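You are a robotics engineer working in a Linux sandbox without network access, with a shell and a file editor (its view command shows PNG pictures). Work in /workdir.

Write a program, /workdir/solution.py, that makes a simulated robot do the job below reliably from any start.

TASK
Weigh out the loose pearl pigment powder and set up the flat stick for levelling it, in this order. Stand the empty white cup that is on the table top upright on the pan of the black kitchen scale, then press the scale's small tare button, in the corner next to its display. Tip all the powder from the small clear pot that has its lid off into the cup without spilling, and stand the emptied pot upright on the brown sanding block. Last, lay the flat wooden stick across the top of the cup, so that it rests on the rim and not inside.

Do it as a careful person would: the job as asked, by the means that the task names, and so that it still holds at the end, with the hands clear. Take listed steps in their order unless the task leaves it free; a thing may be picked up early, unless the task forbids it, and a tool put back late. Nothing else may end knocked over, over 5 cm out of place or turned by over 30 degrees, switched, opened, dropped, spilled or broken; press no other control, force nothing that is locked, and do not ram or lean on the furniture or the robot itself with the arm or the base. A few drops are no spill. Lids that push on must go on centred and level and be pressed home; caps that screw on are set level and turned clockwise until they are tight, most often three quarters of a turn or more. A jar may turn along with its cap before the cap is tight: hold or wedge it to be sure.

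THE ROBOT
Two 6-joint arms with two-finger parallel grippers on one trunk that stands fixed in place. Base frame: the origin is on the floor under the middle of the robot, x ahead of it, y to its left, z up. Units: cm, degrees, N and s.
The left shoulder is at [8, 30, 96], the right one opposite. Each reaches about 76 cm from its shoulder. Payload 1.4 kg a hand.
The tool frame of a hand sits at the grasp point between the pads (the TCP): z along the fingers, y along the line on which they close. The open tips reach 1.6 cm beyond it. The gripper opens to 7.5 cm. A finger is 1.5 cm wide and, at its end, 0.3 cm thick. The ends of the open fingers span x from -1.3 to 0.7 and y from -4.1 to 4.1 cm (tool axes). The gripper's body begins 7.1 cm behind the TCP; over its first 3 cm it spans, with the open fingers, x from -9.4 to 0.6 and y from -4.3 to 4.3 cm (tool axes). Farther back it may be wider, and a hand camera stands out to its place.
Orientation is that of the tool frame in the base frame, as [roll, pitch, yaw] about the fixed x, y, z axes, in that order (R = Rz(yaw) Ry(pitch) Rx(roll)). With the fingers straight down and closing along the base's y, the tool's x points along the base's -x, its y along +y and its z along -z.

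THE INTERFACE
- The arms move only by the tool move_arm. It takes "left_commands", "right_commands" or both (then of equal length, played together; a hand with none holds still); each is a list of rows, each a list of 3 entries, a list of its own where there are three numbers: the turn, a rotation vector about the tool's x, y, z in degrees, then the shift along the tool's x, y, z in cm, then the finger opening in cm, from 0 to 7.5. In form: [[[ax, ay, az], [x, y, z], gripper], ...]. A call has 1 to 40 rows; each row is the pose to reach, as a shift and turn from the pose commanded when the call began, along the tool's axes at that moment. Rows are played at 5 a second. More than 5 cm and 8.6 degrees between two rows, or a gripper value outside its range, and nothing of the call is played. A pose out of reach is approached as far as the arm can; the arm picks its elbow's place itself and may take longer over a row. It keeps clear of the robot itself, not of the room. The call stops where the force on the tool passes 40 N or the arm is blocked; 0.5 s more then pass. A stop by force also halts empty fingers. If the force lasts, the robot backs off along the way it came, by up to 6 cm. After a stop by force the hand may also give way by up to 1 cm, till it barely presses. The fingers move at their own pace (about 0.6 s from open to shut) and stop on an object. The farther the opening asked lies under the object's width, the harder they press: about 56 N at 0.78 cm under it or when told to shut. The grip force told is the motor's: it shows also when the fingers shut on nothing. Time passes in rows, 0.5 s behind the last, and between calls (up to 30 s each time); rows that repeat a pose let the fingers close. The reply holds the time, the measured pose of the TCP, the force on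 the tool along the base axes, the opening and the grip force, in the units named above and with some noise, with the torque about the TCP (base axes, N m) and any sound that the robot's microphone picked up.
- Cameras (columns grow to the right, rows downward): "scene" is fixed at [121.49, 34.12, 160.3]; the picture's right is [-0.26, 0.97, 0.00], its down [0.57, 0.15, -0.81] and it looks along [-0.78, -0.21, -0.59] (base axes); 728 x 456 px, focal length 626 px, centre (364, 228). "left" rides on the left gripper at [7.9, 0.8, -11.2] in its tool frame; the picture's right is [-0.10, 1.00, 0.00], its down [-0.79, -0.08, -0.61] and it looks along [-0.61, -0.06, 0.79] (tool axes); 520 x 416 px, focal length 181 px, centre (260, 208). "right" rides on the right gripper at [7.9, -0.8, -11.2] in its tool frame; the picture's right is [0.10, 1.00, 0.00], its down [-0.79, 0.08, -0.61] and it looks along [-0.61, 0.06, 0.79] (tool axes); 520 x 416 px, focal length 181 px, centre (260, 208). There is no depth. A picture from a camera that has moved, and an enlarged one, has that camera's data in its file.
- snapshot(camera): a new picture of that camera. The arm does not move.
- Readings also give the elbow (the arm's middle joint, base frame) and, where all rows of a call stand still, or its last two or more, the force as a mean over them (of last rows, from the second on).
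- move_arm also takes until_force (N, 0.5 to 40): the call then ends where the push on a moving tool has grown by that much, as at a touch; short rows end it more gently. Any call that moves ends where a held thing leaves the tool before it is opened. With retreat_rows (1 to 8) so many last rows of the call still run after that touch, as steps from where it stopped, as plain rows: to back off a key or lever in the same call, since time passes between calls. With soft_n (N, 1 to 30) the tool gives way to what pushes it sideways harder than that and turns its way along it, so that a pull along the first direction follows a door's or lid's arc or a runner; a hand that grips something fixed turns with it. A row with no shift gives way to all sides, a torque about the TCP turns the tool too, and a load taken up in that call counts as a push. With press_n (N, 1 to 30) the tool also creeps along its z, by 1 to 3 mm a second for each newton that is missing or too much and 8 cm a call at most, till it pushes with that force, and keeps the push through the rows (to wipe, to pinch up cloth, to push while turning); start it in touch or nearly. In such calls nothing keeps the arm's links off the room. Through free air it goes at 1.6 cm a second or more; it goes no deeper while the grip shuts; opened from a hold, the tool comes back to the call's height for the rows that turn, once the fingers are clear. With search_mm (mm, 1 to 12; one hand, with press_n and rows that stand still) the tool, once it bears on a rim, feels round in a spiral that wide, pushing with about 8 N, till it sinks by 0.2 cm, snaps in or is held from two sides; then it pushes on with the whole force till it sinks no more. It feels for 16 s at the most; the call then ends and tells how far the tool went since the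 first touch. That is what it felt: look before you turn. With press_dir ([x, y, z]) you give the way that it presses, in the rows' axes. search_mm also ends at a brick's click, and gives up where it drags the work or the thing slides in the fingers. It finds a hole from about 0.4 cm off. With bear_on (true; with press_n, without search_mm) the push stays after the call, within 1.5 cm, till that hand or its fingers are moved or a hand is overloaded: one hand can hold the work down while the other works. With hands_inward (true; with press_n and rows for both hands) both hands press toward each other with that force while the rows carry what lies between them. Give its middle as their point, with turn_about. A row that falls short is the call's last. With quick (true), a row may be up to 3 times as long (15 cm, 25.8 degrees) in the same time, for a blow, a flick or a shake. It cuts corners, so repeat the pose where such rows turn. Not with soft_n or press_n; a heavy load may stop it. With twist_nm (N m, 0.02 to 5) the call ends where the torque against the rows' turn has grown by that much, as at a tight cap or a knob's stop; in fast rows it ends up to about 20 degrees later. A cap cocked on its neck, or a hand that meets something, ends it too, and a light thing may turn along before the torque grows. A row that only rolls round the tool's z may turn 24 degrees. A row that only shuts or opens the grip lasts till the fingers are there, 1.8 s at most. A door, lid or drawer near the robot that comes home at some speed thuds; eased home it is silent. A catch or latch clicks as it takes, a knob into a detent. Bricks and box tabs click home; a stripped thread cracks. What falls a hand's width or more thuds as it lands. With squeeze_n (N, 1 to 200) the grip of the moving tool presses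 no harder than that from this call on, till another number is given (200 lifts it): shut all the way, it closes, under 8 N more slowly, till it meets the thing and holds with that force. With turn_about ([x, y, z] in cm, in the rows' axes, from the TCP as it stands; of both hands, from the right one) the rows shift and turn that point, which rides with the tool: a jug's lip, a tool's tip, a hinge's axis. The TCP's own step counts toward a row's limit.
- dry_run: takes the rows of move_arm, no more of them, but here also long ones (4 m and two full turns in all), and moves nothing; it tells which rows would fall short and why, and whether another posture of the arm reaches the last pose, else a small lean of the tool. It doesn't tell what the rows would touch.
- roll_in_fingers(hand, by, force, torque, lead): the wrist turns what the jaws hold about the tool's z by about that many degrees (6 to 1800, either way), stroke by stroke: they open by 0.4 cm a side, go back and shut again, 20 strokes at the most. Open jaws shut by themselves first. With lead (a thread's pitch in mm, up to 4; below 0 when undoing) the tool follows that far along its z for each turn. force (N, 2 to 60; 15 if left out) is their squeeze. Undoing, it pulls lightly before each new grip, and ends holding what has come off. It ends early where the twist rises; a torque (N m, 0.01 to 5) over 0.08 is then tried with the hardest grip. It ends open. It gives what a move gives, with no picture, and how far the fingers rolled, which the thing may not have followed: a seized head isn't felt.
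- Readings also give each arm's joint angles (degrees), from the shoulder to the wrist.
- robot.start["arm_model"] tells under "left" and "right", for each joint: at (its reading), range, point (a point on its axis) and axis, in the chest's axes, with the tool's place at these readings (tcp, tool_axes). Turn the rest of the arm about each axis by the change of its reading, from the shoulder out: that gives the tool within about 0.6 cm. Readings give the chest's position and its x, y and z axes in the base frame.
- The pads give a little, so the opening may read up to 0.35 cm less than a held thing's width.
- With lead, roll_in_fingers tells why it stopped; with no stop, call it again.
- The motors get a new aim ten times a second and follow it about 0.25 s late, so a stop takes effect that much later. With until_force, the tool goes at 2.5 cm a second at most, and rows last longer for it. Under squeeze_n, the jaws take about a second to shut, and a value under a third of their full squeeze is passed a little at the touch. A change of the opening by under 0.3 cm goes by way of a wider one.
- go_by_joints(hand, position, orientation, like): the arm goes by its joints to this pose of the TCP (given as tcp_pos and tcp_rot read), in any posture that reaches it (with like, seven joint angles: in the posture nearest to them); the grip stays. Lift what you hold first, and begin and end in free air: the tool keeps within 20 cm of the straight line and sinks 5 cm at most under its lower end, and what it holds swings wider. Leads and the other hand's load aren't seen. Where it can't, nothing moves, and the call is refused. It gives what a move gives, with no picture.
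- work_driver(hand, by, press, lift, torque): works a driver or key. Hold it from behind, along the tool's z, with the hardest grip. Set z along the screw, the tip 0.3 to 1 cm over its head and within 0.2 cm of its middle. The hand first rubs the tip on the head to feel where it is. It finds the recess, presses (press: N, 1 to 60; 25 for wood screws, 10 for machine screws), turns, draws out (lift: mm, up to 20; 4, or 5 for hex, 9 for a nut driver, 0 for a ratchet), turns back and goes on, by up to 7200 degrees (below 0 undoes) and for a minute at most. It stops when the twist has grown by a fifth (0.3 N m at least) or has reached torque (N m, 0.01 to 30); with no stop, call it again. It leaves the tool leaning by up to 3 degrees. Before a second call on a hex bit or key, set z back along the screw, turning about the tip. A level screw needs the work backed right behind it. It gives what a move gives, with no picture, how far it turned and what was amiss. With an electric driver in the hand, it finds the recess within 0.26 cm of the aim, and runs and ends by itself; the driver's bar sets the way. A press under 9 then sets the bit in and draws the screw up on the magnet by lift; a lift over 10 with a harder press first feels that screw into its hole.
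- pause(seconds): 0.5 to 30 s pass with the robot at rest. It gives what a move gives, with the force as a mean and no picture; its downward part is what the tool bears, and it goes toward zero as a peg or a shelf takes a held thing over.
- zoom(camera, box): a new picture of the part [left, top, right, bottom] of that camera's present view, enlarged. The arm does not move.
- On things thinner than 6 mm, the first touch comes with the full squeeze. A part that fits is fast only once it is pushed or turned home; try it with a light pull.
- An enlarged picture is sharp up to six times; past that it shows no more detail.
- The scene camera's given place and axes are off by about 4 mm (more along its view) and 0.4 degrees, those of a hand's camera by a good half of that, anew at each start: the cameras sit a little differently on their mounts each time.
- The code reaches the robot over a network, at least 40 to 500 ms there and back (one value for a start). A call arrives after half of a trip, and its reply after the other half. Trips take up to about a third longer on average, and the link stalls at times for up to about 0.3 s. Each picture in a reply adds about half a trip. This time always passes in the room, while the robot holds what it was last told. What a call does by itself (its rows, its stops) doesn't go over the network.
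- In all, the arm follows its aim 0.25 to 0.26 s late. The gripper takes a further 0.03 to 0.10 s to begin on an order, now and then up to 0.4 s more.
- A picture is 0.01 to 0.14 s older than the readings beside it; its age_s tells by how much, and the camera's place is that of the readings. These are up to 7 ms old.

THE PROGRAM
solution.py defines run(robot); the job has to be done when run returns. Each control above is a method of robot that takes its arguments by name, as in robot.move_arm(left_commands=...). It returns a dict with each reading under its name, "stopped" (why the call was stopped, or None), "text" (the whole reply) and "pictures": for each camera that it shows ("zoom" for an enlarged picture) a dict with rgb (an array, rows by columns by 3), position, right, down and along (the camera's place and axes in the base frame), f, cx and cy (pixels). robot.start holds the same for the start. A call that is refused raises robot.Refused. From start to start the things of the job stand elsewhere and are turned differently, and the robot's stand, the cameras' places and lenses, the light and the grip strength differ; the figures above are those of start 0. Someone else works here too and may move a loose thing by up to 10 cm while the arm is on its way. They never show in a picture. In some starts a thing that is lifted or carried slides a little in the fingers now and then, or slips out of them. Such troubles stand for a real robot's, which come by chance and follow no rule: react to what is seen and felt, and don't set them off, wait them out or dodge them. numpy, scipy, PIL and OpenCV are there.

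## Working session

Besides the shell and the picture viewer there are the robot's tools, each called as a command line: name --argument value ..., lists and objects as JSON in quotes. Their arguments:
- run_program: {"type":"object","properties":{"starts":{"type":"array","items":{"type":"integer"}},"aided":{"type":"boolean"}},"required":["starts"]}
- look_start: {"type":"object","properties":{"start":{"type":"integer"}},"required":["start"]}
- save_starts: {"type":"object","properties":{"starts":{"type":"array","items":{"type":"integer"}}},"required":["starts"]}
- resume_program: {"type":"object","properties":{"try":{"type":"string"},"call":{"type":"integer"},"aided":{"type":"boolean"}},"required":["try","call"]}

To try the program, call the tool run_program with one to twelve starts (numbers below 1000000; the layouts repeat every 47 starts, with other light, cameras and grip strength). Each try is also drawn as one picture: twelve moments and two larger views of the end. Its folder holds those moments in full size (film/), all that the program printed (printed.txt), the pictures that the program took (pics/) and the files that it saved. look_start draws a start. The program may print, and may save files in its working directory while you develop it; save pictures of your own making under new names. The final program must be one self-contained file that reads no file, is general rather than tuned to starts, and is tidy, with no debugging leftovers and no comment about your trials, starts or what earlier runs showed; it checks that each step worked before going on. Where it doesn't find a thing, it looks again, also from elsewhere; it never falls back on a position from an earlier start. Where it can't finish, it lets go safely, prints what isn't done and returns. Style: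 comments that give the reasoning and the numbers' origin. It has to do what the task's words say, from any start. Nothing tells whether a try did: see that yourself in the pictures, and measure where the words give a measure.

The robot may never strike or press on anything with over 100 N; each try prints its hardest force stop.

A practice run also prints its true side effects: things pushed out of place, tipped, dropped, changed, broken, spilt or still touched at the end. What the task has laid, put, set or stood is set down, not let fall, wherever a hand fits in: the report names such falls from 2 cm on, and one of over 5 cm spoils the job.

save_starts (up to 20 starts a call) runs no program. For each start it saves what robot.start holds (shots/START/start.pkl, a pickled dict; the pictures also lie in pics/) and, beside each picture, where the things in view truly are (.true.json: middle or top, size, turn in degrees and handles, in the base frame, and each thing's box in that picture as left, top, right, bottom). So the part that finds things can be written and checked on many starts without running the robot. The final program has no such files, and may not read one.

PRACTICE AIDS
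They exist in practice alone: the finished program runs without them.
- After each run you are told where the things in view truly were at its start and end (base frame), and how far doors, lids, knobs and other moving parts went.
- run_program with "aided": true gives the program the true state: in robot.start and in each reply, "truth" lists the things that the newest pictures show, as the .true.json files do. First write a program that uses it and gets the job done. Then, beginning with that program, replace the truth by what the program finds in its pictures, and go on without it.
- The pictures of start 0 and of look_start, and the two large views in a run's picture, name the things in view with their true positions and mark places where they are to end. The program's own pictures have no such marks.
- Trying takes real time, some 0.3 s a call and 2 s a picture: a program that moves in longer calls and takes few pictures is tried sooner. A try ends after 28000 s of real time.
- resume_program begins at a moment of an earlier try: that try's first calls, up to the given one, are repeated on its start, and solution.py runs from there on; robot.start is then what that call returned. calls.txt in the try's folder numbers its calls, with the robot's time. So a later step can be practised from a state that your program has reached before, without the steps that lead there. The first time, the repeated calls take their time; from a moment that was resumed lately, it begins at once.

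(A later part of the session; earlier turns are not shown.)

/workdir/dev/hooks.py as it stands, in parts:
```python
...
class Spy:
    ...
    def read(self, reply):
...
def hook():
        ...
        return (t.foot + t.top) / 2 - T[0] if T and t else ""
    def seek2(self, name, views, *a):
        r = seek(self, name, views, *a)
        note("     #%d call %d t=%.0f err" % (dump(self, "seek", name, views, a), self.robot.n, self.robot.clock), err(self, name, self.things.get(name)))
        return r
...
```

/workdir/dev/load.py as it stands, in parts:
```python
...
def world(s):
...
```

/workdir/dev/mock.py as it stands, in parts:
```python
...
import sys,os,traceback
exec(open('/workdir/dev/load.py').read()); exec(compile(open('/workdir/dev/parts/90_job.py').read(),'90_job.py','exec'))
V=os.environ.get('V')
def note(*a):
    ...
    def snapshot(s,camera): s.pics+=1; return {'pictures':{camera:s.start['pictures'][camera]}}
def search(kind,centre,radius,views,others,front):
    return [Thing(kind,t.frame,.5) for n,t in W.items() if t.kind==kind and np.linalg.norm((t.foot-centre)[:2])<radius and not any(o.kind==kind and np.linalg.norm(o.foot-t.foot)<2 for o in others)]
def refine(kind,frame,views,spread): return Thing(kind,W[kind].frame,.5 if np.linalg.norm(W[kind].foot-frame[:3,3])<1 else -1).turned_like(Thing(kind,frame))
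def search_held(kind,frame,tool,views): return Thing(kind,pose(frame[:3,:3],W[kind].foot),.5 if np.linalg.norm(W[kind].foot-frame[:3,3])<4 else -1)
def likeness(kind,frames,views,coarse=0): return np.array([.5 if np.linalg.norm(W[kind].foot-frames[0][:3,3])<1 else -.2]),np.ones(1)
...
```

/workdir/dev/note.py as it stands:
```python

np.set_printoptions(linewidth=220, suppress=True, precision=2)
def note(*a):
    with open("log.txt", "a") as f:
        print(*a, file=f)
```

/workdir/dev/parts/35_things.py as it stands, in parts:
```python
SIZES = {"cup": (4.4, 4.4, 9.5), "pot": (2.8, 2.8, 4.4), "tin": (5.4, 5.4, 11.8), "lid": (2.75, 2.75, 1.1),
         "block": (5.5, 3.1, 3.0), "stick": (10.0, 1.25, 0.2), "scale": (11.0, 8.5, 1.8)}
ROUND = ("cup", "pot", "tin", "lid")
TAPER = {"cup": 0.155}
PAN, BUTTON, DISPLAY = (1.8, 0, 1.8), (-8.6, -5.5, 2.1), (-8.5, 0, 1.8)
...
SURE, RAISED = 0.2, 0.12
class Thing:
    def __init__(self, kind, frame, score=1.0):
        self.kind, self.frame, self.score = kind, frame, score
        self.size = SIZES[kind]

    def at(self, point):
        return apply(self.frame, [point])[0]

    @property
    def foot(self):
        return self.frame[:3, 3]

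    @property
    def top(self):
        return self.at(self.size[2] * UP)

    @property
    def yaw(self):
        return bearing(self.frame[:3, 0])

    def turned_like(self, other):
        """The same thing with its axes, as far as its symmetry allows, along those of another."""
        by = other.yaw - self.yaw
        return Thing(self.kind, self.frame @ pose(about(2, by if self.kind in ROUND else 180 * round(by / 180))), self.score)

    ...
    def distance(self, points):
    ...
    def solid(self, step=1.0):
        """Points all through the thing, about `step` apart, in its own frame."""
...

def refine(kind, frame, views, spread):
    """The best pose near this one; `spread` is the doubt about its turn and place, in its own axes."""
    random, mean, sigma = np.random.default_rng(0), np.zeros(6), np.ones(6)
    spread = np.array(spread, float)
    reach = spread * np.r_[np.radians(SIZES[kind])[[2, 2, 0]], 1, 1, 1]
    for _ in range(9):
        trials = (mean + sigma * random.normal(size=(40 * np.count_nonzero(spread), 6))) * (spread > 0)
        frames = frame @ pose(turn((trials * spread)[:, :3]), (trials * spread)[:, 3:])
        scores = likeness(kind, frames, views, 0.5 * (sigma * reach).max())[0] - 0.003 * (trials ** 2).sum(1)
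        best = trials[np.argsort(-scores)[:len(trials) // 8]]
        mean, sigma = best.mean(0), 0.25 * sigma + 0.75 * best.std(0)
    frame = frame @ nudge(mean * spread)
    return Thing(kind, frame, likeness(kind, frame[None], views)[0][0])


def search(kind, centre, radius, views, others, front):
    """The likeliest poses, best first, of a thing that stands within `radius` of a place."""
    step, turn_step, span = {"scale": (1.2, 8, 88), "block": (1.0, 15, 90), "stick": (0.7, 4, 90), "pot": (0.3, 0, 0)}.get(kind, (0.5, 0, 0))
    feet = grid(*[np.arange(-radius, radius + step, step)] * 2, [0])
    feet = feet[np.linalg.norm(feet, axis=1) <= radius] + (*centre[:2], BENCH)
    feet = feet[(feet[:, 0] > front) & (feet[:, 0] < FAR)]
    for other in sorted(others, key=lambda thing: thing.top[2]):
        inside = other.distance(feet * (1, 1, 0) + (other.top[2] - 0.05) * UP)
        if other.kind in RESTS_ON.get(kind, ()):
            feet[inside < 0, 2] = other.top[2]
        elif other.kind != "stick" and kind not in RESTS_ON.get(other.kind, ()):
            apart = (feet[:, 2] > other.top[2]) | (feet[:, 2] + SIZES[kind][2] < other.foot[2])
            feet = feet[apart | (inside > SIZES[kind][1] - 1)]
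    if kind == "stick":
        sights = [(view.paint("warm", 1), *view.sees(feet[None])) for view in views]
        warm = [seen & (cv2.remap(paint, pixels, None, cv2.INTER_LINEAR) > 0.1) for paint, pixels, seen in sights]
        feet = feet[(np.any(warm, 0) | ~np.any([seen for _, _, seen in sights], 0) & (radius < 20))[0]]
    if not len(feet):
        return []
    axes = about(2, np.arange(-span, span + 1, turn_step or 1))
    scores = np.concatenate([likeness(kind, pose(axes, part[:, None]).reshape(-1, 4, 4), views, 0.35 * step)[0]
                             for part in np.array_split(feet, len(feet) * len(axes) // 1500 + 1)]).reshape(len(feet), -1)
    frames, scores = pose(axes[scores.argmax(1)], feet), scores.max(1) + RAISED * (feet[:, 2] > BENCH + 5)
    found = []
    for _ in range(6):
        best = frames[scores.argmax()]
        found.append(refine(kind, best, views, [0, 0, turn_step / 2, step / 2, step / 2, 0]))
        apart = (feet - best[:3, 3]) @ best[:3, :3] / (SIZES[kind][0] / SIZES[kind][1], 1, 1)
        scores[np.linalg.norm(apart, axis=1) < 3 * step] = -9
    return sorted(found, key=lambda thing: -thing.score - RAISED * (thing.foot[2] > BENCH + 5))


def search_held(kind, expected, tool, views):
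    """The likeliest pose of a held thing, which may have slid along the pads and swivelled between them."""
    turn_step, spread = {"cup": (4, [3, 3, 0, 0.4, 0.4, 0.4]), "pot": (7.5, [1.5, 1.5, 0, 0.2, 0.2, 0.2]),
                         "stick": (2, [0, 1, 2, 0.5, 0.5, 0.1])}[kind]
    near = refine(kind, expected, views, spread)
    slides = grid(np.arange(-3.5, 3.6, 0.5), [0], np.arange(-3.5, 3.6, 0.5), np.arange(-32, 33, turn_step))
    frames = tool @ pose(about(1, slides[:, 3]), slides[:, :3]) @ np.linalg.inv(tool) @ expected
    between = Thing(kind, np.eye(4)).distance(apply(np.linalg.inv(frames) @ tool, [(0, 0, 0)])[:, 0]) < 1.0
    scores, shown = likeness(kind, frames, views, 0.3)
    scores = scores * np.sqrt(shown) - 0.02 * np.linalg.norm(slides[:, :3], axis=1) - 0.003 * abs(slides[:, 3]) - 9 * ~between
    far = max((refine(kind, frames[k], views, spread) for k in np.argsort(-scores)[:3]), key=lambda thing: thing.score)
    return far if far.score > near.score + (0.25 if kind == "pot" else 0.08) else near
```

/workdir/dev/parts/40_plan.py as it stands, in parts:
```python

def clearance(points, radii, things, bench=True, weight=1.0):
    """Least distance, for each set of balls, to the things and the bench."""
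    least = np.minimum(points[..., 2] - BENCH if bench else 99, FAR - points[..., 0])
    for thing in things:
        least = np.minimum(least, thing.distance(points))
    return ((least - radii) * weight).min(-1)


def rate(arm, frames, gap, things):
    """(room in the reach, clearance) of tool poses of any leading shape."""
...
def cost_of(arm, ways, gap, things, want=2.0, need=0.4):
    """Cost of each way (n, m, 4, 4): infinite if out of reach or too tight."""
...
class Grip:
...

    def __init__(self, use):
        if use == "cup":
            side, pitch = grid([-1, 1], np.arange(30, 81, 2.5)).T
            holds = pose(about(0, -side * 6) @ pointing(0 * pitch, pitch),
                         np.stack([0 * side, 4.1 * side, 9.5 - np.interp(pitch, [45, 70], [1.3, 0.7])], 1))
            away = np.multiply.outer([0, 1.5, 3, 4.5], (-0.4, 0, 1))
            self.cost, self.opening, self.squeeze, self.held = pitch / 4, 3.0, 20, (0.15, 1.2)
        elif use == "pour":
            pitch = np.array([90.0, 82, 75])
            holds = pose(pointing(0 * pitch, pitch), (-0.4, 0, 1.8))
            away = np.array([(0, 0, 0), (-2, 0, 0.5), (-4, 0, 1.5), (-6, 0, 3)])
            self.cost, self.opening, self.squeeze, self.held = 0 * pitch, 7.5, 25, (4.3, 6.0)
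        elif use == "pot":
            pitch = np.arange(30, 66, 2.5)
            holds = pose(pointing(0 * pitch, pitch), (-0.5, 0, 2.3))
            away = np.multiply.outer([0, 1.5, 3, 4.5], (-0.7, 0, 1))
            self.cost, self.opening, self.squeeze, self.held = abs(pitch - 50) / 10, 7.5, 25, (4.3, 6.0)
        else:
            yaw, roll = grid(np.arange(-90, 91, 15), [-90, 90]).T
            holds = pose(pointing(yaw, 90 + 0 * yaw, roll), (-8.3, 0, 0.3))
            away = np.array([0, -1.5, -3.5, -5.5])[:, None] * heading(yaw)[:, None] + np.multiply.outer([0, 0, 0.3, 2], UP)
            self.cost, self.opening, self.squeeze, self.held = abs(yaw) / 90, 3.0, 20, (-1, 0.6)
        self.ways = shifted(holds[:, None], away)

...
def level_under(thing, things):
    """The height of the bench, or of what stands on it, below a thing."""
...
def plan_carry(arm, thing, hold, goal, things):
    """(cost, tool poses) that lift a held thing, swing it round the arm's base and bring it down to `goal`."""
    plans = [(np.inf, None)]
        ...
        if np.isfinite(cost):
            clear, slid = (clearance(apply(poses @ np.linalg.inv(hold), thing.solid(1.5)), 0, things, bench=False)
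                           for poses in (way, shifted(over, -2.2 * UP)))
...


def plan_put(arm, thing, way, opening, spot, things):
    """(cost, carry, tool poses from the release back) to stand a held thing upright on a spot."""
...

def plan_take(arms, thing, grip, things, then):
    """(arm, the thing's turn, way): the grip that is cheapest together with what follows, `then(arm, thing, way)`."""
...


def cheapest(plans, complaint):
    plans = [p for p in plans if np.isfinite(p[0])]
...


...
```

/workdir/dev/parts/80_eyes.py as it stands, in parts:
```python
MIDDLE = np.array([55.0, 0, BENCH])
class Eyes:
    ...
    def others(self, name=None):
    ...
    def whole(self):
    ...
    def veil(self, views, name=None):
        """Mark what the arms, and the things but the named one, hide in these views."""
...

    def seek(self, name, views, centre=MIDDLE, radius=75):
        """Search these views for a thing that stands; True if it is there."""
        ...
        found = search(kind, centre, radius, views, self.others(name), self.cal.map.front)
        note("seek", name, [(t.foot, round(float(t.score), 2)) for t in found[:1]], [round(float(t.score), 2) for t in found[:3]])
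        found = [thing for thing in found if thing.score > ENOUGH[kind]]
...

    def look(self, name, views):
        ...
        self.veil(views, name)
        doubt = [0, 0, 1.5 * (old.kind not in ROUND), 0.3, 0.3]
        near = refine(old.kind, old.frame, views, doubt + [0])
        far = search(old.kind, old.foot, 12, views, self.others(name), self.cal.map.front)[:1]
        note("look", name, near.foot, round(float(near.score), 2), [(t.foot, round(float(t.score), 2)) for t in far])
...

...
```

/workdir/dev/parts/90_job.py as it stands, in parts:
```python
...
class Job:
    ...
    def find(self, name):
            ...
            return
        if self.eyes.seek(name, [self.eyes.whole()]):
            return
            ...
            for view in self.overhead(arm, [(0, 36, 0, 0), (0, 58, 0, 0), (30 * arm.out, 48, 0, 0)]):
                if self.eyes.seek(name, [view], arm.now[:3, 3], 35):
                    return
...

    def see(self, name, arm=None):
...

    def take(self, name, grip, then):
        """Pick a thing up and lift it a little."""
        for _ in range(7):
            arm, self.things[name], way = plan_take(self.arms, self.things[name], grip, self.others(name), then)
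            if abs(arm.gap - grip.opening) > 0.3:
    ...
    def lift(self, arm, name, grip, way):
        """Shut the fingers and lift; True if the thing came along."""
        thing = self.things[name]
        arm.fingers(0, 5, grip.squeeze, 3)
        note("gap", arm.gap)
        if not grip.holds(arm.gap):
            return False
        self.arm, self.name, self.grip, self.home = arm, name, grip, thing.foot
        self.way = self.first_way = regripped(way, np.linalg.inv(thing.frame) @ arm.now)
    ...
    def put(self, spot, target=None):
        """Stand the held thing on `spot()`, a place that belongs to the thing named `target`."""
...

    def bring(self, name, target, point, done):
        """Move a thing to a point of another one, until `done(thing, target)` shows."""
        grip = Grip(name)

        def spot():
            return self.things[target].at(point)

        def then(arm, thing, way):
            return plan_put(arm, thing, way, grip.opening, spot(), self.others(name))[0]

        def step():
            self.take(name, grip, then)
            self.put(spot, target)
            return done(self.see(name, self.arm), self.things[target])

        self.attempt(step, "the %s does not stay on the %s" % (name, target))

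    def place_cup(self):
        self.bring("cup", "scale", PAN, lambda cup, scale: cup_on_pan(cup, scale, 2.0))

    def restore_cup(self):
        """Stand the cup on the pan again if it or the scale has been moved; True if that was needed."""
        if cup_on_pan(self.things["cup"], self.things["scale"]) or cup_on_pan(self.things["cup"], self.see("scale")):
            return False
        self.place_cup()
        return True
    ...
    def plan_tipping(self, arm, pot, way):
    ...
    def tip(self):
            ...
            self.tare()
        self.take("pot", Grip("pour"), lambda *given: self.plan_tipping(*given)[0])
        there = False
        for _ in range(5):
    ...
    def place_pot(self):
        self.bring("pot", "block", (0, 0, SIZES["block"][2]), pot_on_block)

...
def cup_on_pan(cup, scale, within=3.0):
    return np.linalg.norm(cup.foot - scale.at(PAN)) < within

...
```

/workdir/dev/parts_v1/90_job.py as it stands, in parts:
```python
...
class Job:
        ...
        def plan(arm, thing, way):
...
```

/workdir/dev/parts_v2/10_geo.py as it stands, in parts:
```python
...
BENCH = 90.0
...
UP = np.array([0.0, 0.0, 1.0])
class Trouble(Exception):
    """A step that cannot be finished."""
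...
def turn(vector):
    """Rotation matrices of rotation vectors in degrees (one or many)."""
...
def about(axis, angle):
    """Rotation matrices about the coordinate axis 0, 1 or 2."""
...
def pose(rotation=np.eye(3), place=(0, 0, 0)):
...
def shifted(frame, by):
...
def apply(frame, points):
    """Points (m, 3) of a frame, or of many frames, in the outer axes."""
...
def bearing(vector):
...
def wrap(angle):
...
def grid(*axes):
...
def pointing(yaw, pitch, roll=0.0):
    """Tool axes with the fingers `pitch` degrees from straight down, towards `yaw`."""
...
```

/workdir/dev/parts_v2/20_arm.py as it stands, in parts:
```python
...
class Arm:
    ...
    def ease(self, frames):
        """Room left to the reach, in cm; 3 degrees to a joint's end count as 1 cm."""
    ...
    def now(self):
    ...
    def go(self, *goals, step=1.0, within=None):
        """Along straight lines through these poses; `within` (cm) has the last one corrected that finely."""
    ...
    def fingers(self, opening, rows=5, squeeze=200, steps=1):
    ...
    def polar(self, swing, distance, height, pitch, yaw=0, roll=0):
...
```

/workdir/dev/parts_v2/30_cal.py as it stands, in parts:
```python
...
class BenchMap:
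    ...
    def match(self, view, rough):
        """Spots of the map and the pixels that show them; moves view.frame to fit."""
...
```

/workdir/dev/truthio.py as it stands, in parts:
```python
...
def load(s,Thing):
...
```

View /workdir/runs/018_start6/film.png

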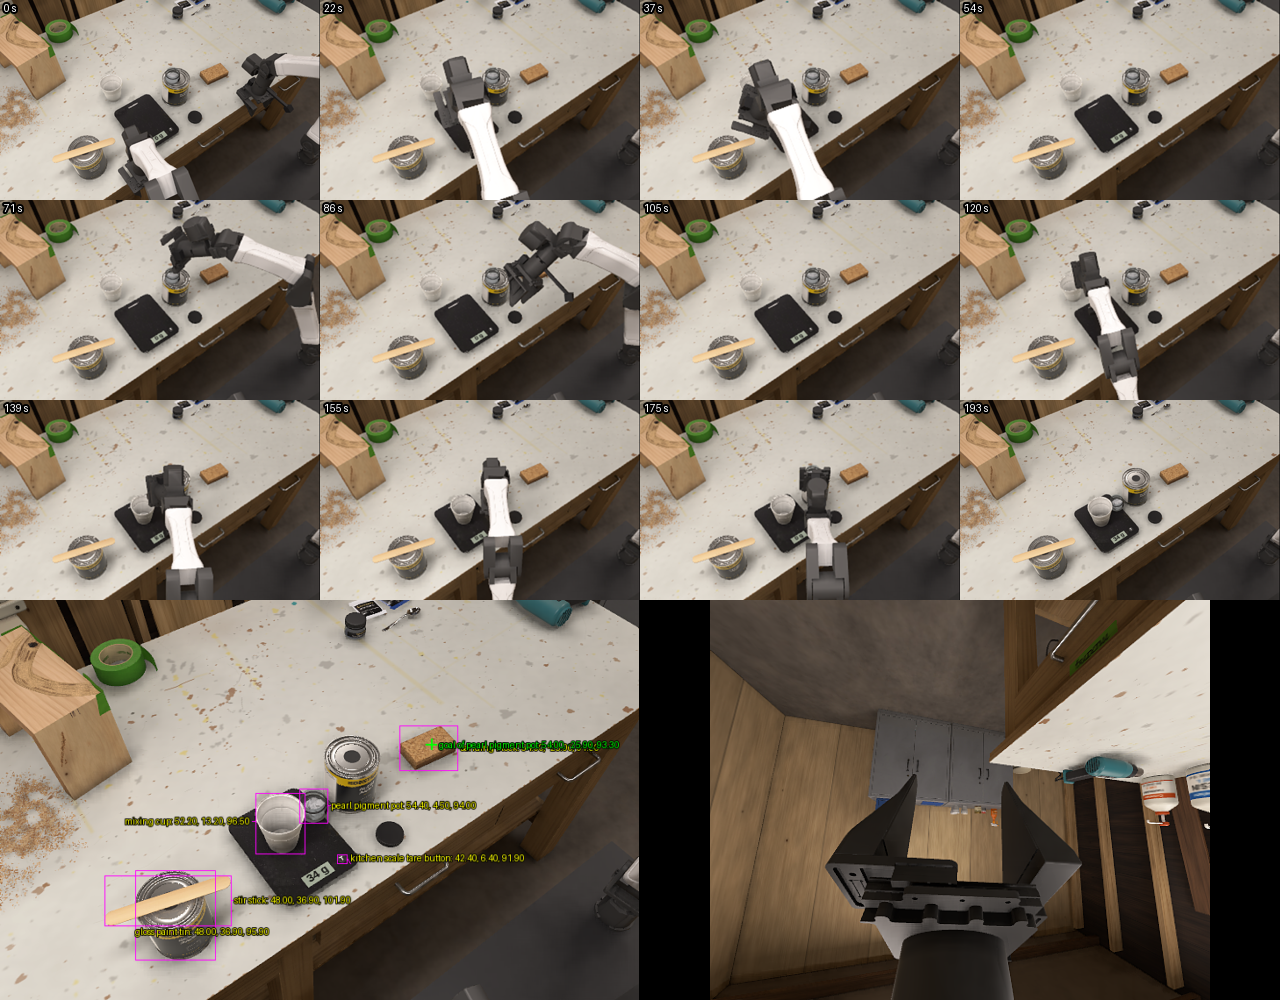

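```bash
cd /workdir && rm -rf dev/parts_v2 && cp -r dev/parts dev/parts_v2 && python3 - <<'EOF'
def edit(p):
    global s,path
    if p is None or 'path' in globals(): open(path,'w').write(s)
    if p: path='dev/parts/'+p; s=open(path).read()
def rep(a,b):
    global s
    assert a in s,a
    s=s.replace(a,b)
def sub(a,b,new):
    global s
    i=s.index(a); j=s.index(b,i); s=s[:i]+new+s[j:]
edit('35_things.py')
rep('''    def turned_like(self, other):''','''    @property
    def lies(self):
        return self.frame[2, 2] < 0.5

    def turned_like(self, other):''')
rep("by = other.yaw - self.yaw","by = bearing(other.frame[:3, 0] @ self.frame[:3, :3])")
sub('def refine(','def search(','''def refine(kind, frame, views, spread):
    """The best pose near this one; `spread` is the doubt about its turn and place, along the base's axes."""
    random, mean, sigma = np.random.default_rng(0), np.zeros(6), np.ones(6)
    spread = np.array(spread, float)
    reach = spread * np.r_[[np.radians(max(SIZES[kind]))] * 3, 1, 1, 1]

    def moved(by):
        return pose(turn(by[..., :3]) @ frame[:3, :3], frame[:3, 3] + by[..., 3:])

    for _ in range(9):
        trials = (mean + sigma * random.normal(size=(40 * np.count_nonzero(spread), 6))) * (spread > 0)
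        scores = likeness(kind, moved(trials * spread), views, 0.5 * (sigma * reach).max())[0] - 0.003 * (trials ** 2).sum(1)
        best = trials[np.argsort(-scores)[:len(trials) // 8]]
        mean, sigma = best.mean(0), 0.25 * sigma + 0.75 * best.std(0)
    return Thing(kind, moved(mean * spread), likeness(kind, moved(mean * spread)[None], views)[0][0])


''')
rep("def search(kind, centre, radius, views, others, front):","def search(kind, centre, radius, views, others, front, lying=False):")
rep('''    feet = grid(*[np.arange(-radius''','''    if lying:
        step, turn_step, span = 0.7, 15, 180
    feet = grid(*[np.arange(-radius''')
rep('''    axes = about(2, np.arange(-span, span + 1, turn_step or 1))
''','''    axes = about(2, np.arange(-span, span + 1, turn_step or 1))
    if lying:
        axes, feet = axes @ about(1, 90 - np.degrees(TAPER.get(kind, 0))), feet + 2.8 * UP
''')
rep("RAISED * (feet[:, 2] > BENCH + 5)","RAISED * (feet[:, 2] > BENCH + 8)")
rep("RAISED * (thing.foot[2] > BENCH + 5)","RAISED * (thing.foot[2] > BENCH + 8)")
rep('"stick": (2, [0, 1, 2, 0.5, 0.5, 0.1])','"stick": (2, [1, 1, 2, 0.5, 0.5, 0.1])')

edit('40_plan.py')
rep("def clearance(points, radii, things, bench=True, weight=1.0):","def clearance(points, radii, things, weight=1.0):")
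rep("points[..., 2] - BENCH if bench else 99,","points[..., 2] - BENCH,")
rep(", 0, things, bench=False)",", 0, things)")
rep('''    def __init__(self, use):
        if use == "cup":''','''    def __init__(self, use):
        self.sink = 0
        if use == "cup":''')
rep('''        else:
            yaw, roll = grid(''','''        elif use == "pot from above":
            pitch, height = grid([5, 15, 25], [2.6, 3.6]).T
            holds = pose(pointing(0 * pitch, pitch), np.outer(height, UP))
            away = np.multiply.outer([0, 1.5, 3, 4.5], (-0.15, 0, 1))
            self.cost, self.opening, self.squeeze, self.held = height, 7.5, 25, (4.3, 6.0)
        elif use == "pot by its rim":
            side, pitch = grid([-1, 1], [5, 15, 25, 35]).T
            holds = pose(pointing(0 * pitch, pitch), np.outer(side, (0, 2.4, 0)) + (-0.3, 0, 4.3))
            away = np.multiply.outer([0, 1.5, 3, 4.5], (-0.15, 0, 1))
            self.cost, self.opening, self.squeeze, self.held = pitch / 10, 2.4, 20, (0.05, 1.0)
        elif use == "stick by its edges":
            along, pitch = grid([0, -1.5, 1.5], np.arange(5, 50, 10)).T
            axes = pointing(0 * pitch, pitch)
            holds = pose(axes, np.outer(along, (1, 0, 0)) + 0.3 * UP - axes @ (0.7, 0, 1.6))
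            away = np.multiply.outer([0, 1.5, 3, 4.5], (-0.15, 0, 1))
            self.cost, self.opening, self.squeeze, self.held = abs(along) + abs(pitch - 20) / 20, 4.5, 20, (1.8, 2.9)
            self.sink = 0.6
        else:
            yaw, roll = grid(''')
sub('def plan_take(','def cheapest(','''def plan_take(arms, thing, uses, things, then):
    """(arm, the thing's turn, grip, way) for the first of these uses that works; `then` prices what follows."""
    frames = thing.frame @ pose(about(2, np.arange(-180, 180, 10 if thing.kind in ROUND else 180)))
    plans = []
    for grip in map(Grip, uses):
        picks = frames[:, None, None] @ grip.ways
        for arm in arms:
            costs = cost_of(arm, picks, grip.opening, things) + grip.cost + np.linalg.norm(thing.foot - arm.base) / 15
            costs += abs(wrap(bearing(picks[..., 0, :3, 2]) - bearing(thing.foot - arm.base))) / 90
            for j, way in enumerate(grip.ways):
                i = costs[:, j].argmin()
                if np.isfinite(costs[i, j]):
                    turned = Thing(thing.kind, frames[i])
                    plans.append((costs[i, j] + then(arm, turned, grip, way), arm, turned, grip, way))
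        if any(np.isfinite(plan[0]) for plan in plans):
            break
    return cheapest(plans, "no arm can both take the %s and bring it where it is to go" % thing.kind)


''')

edit('80_eyes.py')
sub('    def seek(self','        note("seek"','''    def seek(self, name, views, centre=MIDDLE, radius=75, fallen=False):
        """Search these views for a thing that stands or, if it may have fallen, lies; True if it is there."""
        kind, old = name.split()[0], self.things.get(name)
        self.veil(views, name)
        where = centre, radius, views, self.others(name), self.cal.map.front
        found = search(kind, *where)
        if fallen and kind in ROUND:
            least = max([SURE] + [thing.score + 0.05 for thing in found[:1]])
            found = [thing for thing in search(kind, *where, lying=True) if thing.score > least] + found
''')
rep("doubt = [0, 0, 1.5 * (old.kind not in ROUND), 0.3, 0.3]","doubt = [0, 0, 1.5 * (old.kind not in ROUND) + 4 * old.lies, 0.3, 0.3]")
rep("self.cal.map.front)[:1]","self.cal.map.front, old.lies)[:1]")

edit('90_job.py')
rep("self.eyes.seek(name, [self.eyes.whole()])","self.eyes.seek(name, [self.eyes.whole()], fallen=True)")
rep("self.eyes.seek(name, [view], arm.now[:3, 3], 35)","self.eyes.seek(name, [view], arm.now[:3, 3], 35, fallen=True)")
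rep("def take(self, name, grip, then):","def take(self, name, uses, then):")
rep("arm, self.things[name], way = plan_take(self.arms, self.things[name], grip,","arm, self.things[name], grip, way = plan_take(self.arms, self.things[name], uses,")
rep('''        thing = self.things[name]
        arm.fingers(0, 5, grip.squeeze, 3)''','''        thing = self.things[name]
        if grip.sink:
            arm.go(shifted(arm.now, -grip.sink * UP), step=0.2)
        arm.fingers(0, 5, grip.squeeze, 3)''')
rep("self.arm, self.name, self.grip, self.home = arm, name, grip, thing.foot","self.arm, self.name, self.grip = arm, name, grip\n        self.home = np.r_[thing.foot[:2], level_under(thing, self.others(name))] if thing.lies else thing.foot")
sub('    def bring(','    def place_cup(','''    def bring(self, name, target, point, done):
        """Move a thing to a point of another one, until `done(thing, target)` shows."""
        def spot():
            return self.things[target].at(point)

        def then(arm, thing, grip, way):
            return plan_put(arm, thing, way, grip.opening, spot(), self.others(name))[0]

        def step():
            if target == "block" and self.things[name].lies:
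                self.raise_pot()
            self.take(name, USES[name], then)
            self.put(spot, target)
            return done(self.see(name, self.arm), self.things[target])

        self.attempt(step, "the %s does not stay on the %s" % (name, target))

    def raise_pot(self):
        """Stand a pot that is down on the bench on a free tin, where the hand has room below it."""
        tins = [name for name, tin in self.things.items() if tin.kind == "tin" and tin.distance(self.things["stick"].foot) > 2]
        if not tins:
            raise Trouble("there is nothing high to stand the pot on")
        self.bring("pot", tins[0], (0, 0, SIZES["tin"][2]), pot_on)

''')
rep('''        self.take("pot", Grip("pour"), lambda *given: self.plan_tipping(*given)[0])
''','''        if self.things["pot"].foot[2] < BENCH + 8:
            self.raise_pot()
        self.take("pot", ["pour"], lambda arm, pot, grip, way: self.plan_tipping(arm, pot, way)[0])
''')
rep("pot_on_block","pot_on")
rep('''def pot_on(pot, block):
    return (abs((pot.foot - block.top) @ block.frame[:3, :3]) < (2.5, 1.2, 0.5)).all()''','''def pot_on(pot, stand):
    room = (stand.size[0] - 3, stand.size[1] - 1.9, 0.5)
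    return not pot.lies and (abs((pot.foot - stand.top) @ stand.frame[:3, :3]) < room).all()''')
rep("    return np.linalg.norm(cup.foot - scale.at(PAN)) < within","    return not cup.lies and np.linalg.norm(cup.foot - scale.at(PAN)) < within")
rep("PARK = ",'''USES = {"cup": ["cup"], "pot": ["pot", "pour", "pot from above", "pot by its rim"], "stick": ["stick", "stick by its edges"]}
PARK = ''')
edit(None)
EOF
sed -i 's/pot_on_block/pot_on/; s/def search(kind,centre,radius,views,others,front):/def search(kind,centre,radius,views,others,front,lying=False):\n    if lying: return []/' dev/mock.py
sed -i 's/def seek2(self, name, views, \*a):/def seek2(self, name, views, *a, **k):/; s/r = seek(self, name, views, \*a)/r = seek(self, name, views, *a, **k)/' dev/hooks.py
sed -n 1,22p dev/parts/90_job.py | head -5; sh dev/build.sh; python3 dev/mock.py 0 | tail -2
cat > dev/t11.py <<'EOF'
# rescue plans: pot standing / lying, stick flat, at random places near their carry
exec(open('/workdir/dev/load.py').read())
USES = {"cup": ["cup"], "pot": ["pot", "pour", "pot from above", "pot by its rim"], "stick": ["stick", "stick by its edges"]}
G0=Grip
class Grip(G0):
    def __init__(s,u): G0.__init__(s,u); s.use=u
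mode=sys.argv[1]; rng=np.random.default_rng(int(sys.argv[2])); res=[]
def attempt(arms,W,name,spot):
    O=[t for k,t in W.items() if k!=name]; t0=time.time()
    try: arm,t,g,way=plan_take(arms,W[name],USES[name],O,lambda arm,thing,grip,way: plan_put(arm,thing,way,grip.opening,spot,O)[0]); r=arm.side+' '+g.use
    except Trouble: r=None
    return r,round(time.time()-t0,1)
if mode=='six':
    arms,W=world(6); W['cup']=Thing('cup',pose(place=(52.2,13.2,91.8))); W['pot']=Thing('pot',pose(place=(54.4,4.5,91.8))); print(attempt(arms,W,'pot',W['tinR'].top)); sys.exit()
for n in range(int(sys.argv[3])):
    s=int(rng.choice([k for k in range(47) if k!=39])); arms,W=world(s); cup0=W['cup']; W['cup']=Thing('cup',pose(place=W['scale'].at(PAN)))
    name='stick' if mode=='stick' else 'cup' if mode=='cup' else 'pot'
    a,b={'stand':(W['tinR'],W['cup']),'lie':(W['tinR'],W['block']),'stick':(W['tinL'],W['cup']),'cup':(cup0,W['cup'])}[mode]
    O=[t for k,t in W.items() if k!=name]
    for _ in range(500):
        p=a.foot+(b.foot-a.foot)*rng.uniform(.2,1)+rng.normal(size=3)*(1.5 if mode=='stand' else 4); p[2]=90
        if W['scale'].distance(p+UP)<0: p[2]=91.8
        yaw=rng.uniform(-180,180) if mode!='stick' else W['stick'].yaw+rng.normal()*25
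        t=Thing(name,pose(about(2,yaw)@about(1,90-np.degrees(TAPER.get(name,0))),p+2.8*UP) if mode in('lie','cup') else pose(about(2,yaw),p))
        if min(o.distance(apply(t.frame,t.solid())+.25*UP).min() for o in O)>0.1: break
    W[name]=t; r=attempt(arms,W,name,{'pot':W['tinR'].top,'stick':W['cup'].top,'cup':W['scale'].at(PAN)}[name]); res.append(r[0] is not None); print(s,t.foot-W['scale'].foot,round(yaw),r)
print(mode,np.mean(res))
EOF
python3 dev/t11.py six 0; (python3 dev/t11.py stand 0 12 > /tmp/a.txt; python3 dev/t11.py stick 0 12 >> /tmp/a.txt) & (python3 dev/t11.py lie 0 14; python3 dev/t11.py cup 0 8) > /tmp/b.txt; wait; cat /tmp/a.txt /tmp/b.txt
```

```text
USES = {"cup": ["cup"], "pot": ["pot", "pour", "pot from above", "pot by its rim"], "stick": ["stick", "stick by its edges"]}
PARK = np.array([75.0, -25, 95, 70, 90, 0])

Done: the powder is in the tared cup, the pot is on the block and the stick lies across the rim.
0  t 308 calls 118 pics 69 least 0.1 True True True
(None, 0.0)
40 [ 3.91 -6.41  1.8 ] 114 (None, 0.0)
29 [ 2.64 -7.5   1.8 ] -68 (None, 0.0)
19 [ 3.59 -7.69  1.8 ] 165 (None, 0.0)
22 [ 3.4 -7.5  1.8] -30 (None, 0.0)
40 [ 2.66 -6.67  1.8 ] 4 (None, 0.0)
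38 [ 5.43 -7.54  1.8 ] 137 (None, 0.0)
12 [ 2.21 -7.44  1.8 ] -110 (None, 0.0)
37 [ 2.83 -6.91  1.8 ] -130 (None, 0.0)
17 [ 3.62 -8.44  1.8 ] -22 (None, 0.0)
32 [ 3.43 -7.68  1.8 ] -171 (None, 0.0)
29 [ 5.55 -8.42  1.8 ] -94 (None, 0.0)
7 [-1.82 -7.56  1.8 ] 28 ('right pot', 0.4)
stand 0.08333333333333333
40 [ 6.67 22.66  0.  ] -96 (None, 0.0)
29 [7.25 5.42 1.8 ] -74 (None, 0.0)
44 [-2.12  6.31  1.8 ] -122 (None, 0.0)
6 [-4.22  7.79  1.8 ] -86 (None, 0.0)
13 [-5.76  7.62  1.8 ] -104 (None, 0.0)
40 [-3.68  7.41  1.8 ] -114 (None, 0.0)
12 [-6.29  1.87  1.8 ] -106 (None, 0.0)
35 [-2.16  4.07  1.8 ] -96 (None, 0.0)
38 [2.02 8.21 1.8 ] -142 (None, 0.0)
19 [-3.7   2.23  1.8 ] -94 (None, 0.0)
7 [6.48 2.51 1.8 ] -94 (None, 0.0)
11 [6.6  0.66 1.8 ] -103 (None, 0.0)
stick 0.0
40 [ -6.31 -21.62   2.8 ] -117 ('right pot', 0.6)
29 [  5.87 -26.75   2.8 ] -68 (None, 0.1)
19 [ -5.44 -23.52   2.8 ] -64 (None, 0.0)
22 [  5.64 -31.82   2.8 ] -98 (None, 0.0)
32 [ -3.68 -24.47   2.8 ] -21 (None, 0.0)
28 [ -0.66 -35.1    2.8 ] -14 (None, 0.0)
38 [ -0.57 -33.88   2.8 ] 84 ('right pour', 0.1)
34 [ -5.92 -29.7    2.8 ] 165 (None, 0.0)
16 [ 11.13 -17.36   2.8 ] -25 (None, 0.0)
6 [  4.43 -29.05   2.8 ] 46 (None, 0.0)
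32 [ 16.99 -26.2    2.8 ] 173 (None, 0.0)
45 [  3.86 -27.86   2.8 ] -26 (None, 0.0)
29 [  1.54 -30.03   2.8 ] 117 (None, 0.1)
19 [ -5.33 -26.56   2.8 ] -39 (None, 0.0)
lie 0.14285714285714285
40 [8.23 6.22 4.6 ] 114 (None, 0.0)
29 [ 9.51 16.54  2.8 ] -42 (None, 0.0)
21 [13.37 12.    2.8 ] -5 (None, 0.0)
46 [ 6.4  -3.95  4.6 ] -18 (None, 0.0)
42 [ 9.7  -5.03  4.6 ] -14 (None, 0.0)
36 [13.3  3.8  2.8] -31 (None, 0.0)
12 [6.22 6.02 4.6 ] 154 ('left cup', 2.5)
33 [1.21 6.65 4.6 ] 165 ('left cup', 2.3)
cup 0.25
```

```bash
cd /workdir && cat > dev/t12.py <<'EOF'
exec(open('/workdir/dev/load.py').read())
arms,W=world(6); a=arms[0]
print('joint range',a.low,a.high, 'base',a.base)
for z in (92,95,102):
    print('z',z)
    for r in (30,35,40,45,50,55,60,65,70):
        ok=[p for p in range(-40,100,5) if a.ease(a.polar(0,r,z,p))>.1]
        ok2=[y for y in range(0,181,10) if any(a.ease(a.polar(0,r,z,p,y))>.1 for p in (45,))]
        print('  r',r,'pitch',(min(ok),max(ok)) if ok else None,'yaw@45',max(ok2) if ok2 else None)
W['cup']=Thing('cup',pose(place=(52.2,13.2,91.8))); t=W['pot']=Thing('pot',pose(place=(54.4,4.5,91.8))); O=[v for k,v in W.items() if k!='pot']
frames = t.frame @ pose(about(2, np.arange(-180, 180, 10)))
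for u in ["pot", "pot from above", "pot by its rim"]:
    g=Grip(u)
    for arm in arms:
        e,c=(x.min(-1) for x in rate(arm,frames[:,None,None]@g.ways,g.opening,O)); i=np.unravel_index(np.where(e>.1,c,-99).argmax(),c.shape)
        print(u,arm.side,(e>.1).sum(),'best clear %.2f'%c[i],'yaw',i[0]*10-180,'hold',i[1])
EOF
python3 dev/t12.py
```

```text
joint range [-148.  -88.    2.  -88.    2. -118.] [173. 118. 175.  88. 178. 118.] base [ 6.01 30.   91.92]
z 92
  r 30 pitch (-15, 70) yaw@45 90
  r 35 pitch (-10, 85) yaw@45 90
  r 40 pitch (-5, 85) yaw@45 90
  r 45 pitch (5, 90) yaw@45 80
  r 50 pitch (15, 90) yaw@45 70
  r 55 pitch (25, 95) yaw@45 60
  r 60 pitch (35, 95) yaw@45 40
  r 65 pitch (50, 95) yaw@45 None
  r 70 pitch (60, 95) yaw@45 None
z 95
  r 30 pitch (-10, 75) yaw@45 90
  r 35 pitch (-5, 90) yaw@45 90
  r 40 pitch (0, 90) yaw@45 80
  r 45 pitch (10, 90) yaw@45 80
  r 50 pitch (20, 95) yaw@45 70
  r 55 pitch (30, 95) yaw@45 60
  r 60 pitch (40, 95) yaw@45 40
  r 65 pitch (50, 95) yaw@45 None
  r 70 pitch (65, 95) yaw@45 None
z 102
  r 30 pitch (5, 90) yaw@45 70
  r 35 pitch (5, 95) yaw@45 70
  r 40 pitch (10, 95) yaw@45 70
  r 45 pitch (20, 95) yaw@45 70
  r 50 pitch (25, 95) yaw@45 60
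  r 55 pitch (35, 95) yaw@45 40
  r 60 pitch (45, 95) yaw@45 10
  r 65 pitch (55, 95) yaw@45 None
  r 70 pitch (70, 95) yaw@45 None
pot left 175 best clear -0.97 yaw -70 hold 0
pot right 122 best clear -1.58 yaw 0 hold 14
pot from above left 0 best clear -9.00 yaw -180 hold 0
pot from above right 0 best clear -9.00 yaw -180 hold 0
pot by its rim left 15 best clear 0.32 yaw -50 hold 3
pot by its rim right 0 best clear -9.00 yaw -180 hold 0
```

```bash
cd /workdir && cat > dev/rep.py <<'EOF'
# short report of a batch: odd events, big in-hand changes, weak looks
import sys,glob,re,numpy as np
for f in sorted(glob.glob(f'/workdir/runs/{sys.argv[1]}_*/log.txt')):
    L=open(f).read().split('\n'); out=[]; gaps=[]
    for i,l in enumerate(L):
        nxt=L[i+1].strip() if i+1<len(L) else ''
        if l.startswith('gap'): gaps.append(l.split()[1])
        if l.startswith('in hand'):
            v=[np.array(x.split(),float) for x in re.findall(r'\[([^\]]*)\]',l)]
            if (np.linalg.norm(v[1])>(1.0 if 'cup' not in l else 2.2)) or np.linalg.norm(v[2])>11 or 'err  expected' in nxt: out.append(l+' '+nxt)
        if l.startswith('look') and ' True err' not in nxt: out.append(l+' '+nxt)
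        if re.match('HINDERED|LOST|stopped|Traceback|release True|release False [^0]|.*Trouble:',l) or re.search('TRUTH (block|scale|lid)',l): out.append(l)
        if l.startswith('tipped'): gaps.append('tip'+l.split()[1]+l.split()[-1][0])
        if l.startswith('pressed'): gaps.append('press'+l.split()[-1][0])
    print('==',f.split('/')[-2],' '.join(gaps))
    for l in out: print('   ',re.sub(r' +',' ',l).replace('array','')[:200])
EOF
python3 dev/rep.py 018
```

```text
== 018_start10 0.78 pressT 5.13 tip150T 5.35 0.13
== 018_start11 0.57 0.47 pressT 5.39 tip170T 5.44 0.14
== 018_start14 0.71 pressT 5.2 5.19 tip170T 5.38 0.15
    in hand cup [52.43 1.65 94.8 ] [-0.21 0.15 0.03] [ 1.06 -0.43 -0. ] 0.15 #20 call 55 t=143 err expected err [ 0.5 0.36 -0.08]
== 018_start24 0.9 pressT 5.13 tip170T 5.32 0.13
== 018_start3 0.81 pressT 5.25 tip170T 5.25 0.15
== 018_start4 0.75 pressF pressT 5.23 tip170T 5.22 0.16
== 018_start41 0.74 pressT 5.29 tip160T 5.26 0.16
== 018_start6 0.71 pressT 5.19
    stopped stopped in row 16 (left hand): the held thing left the tool; the commanded pose is now the measured one
    LOST pot stopped in row 16 (left hand): the held thing left the tool; the commanded pose is now the measured one 2.86
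    Traceback (most recent call last):
    <run_path>.Trouble: no arm can both take the pot and bring it where it is to go
```

```bash
cd /workdir && ls dev dev/parts && wc -l dev/parts/* solution.py && cat dev/build.sh
```

```text
dev:
base.py
build.sh
cal.py
col.py
dl.py
ex2.py
ex3.py
held.py
hooks.py
job_old.py
lag.py
load.py
m0.png
m1.png
m2.png
mock.py
mont.py
note.py
ov.py
parts
parts_v1
parts_v2
pm.py
probe_views.py
reg.py
rep.py
study1.py
study2.py
study3.py
study4.py
t1.py
t10.py
t11.py
t12.py
t2.py
t3.py
t4.py
t5.py
t6.py
t7.py
t8.py
t9.py
tab.py
truthio.py

dev/parts:
10_geo.py
20_arm.py
25_view.py
30_cal.py
35_things.py
40_plan.py
42_pour.py
80_eyes.py
90_job.py
    89 dev/parts/10_geo.py
   178 dev/parts/20_arm.py
   102 dev/parts/25_view.py
   143 dev/parts/30_cal.py
   225 dev/parts/35_things.py
   196 dev/parts/40_plan.py
    55 dev/parts/42_pour.py
    94 dev/parts/80_eyes.py
   412 dev/parts/90_job.py
  1559 solution.py
  3053 total
cd /workdir; cat dev/parts/10_geo.py dev/note.py $(ls dev/parts/*.py | grep -v 10_geo) dev/hooks.py > solution.py; python3 -c "import ast;ast.parse(open('solution.py').read())"
```

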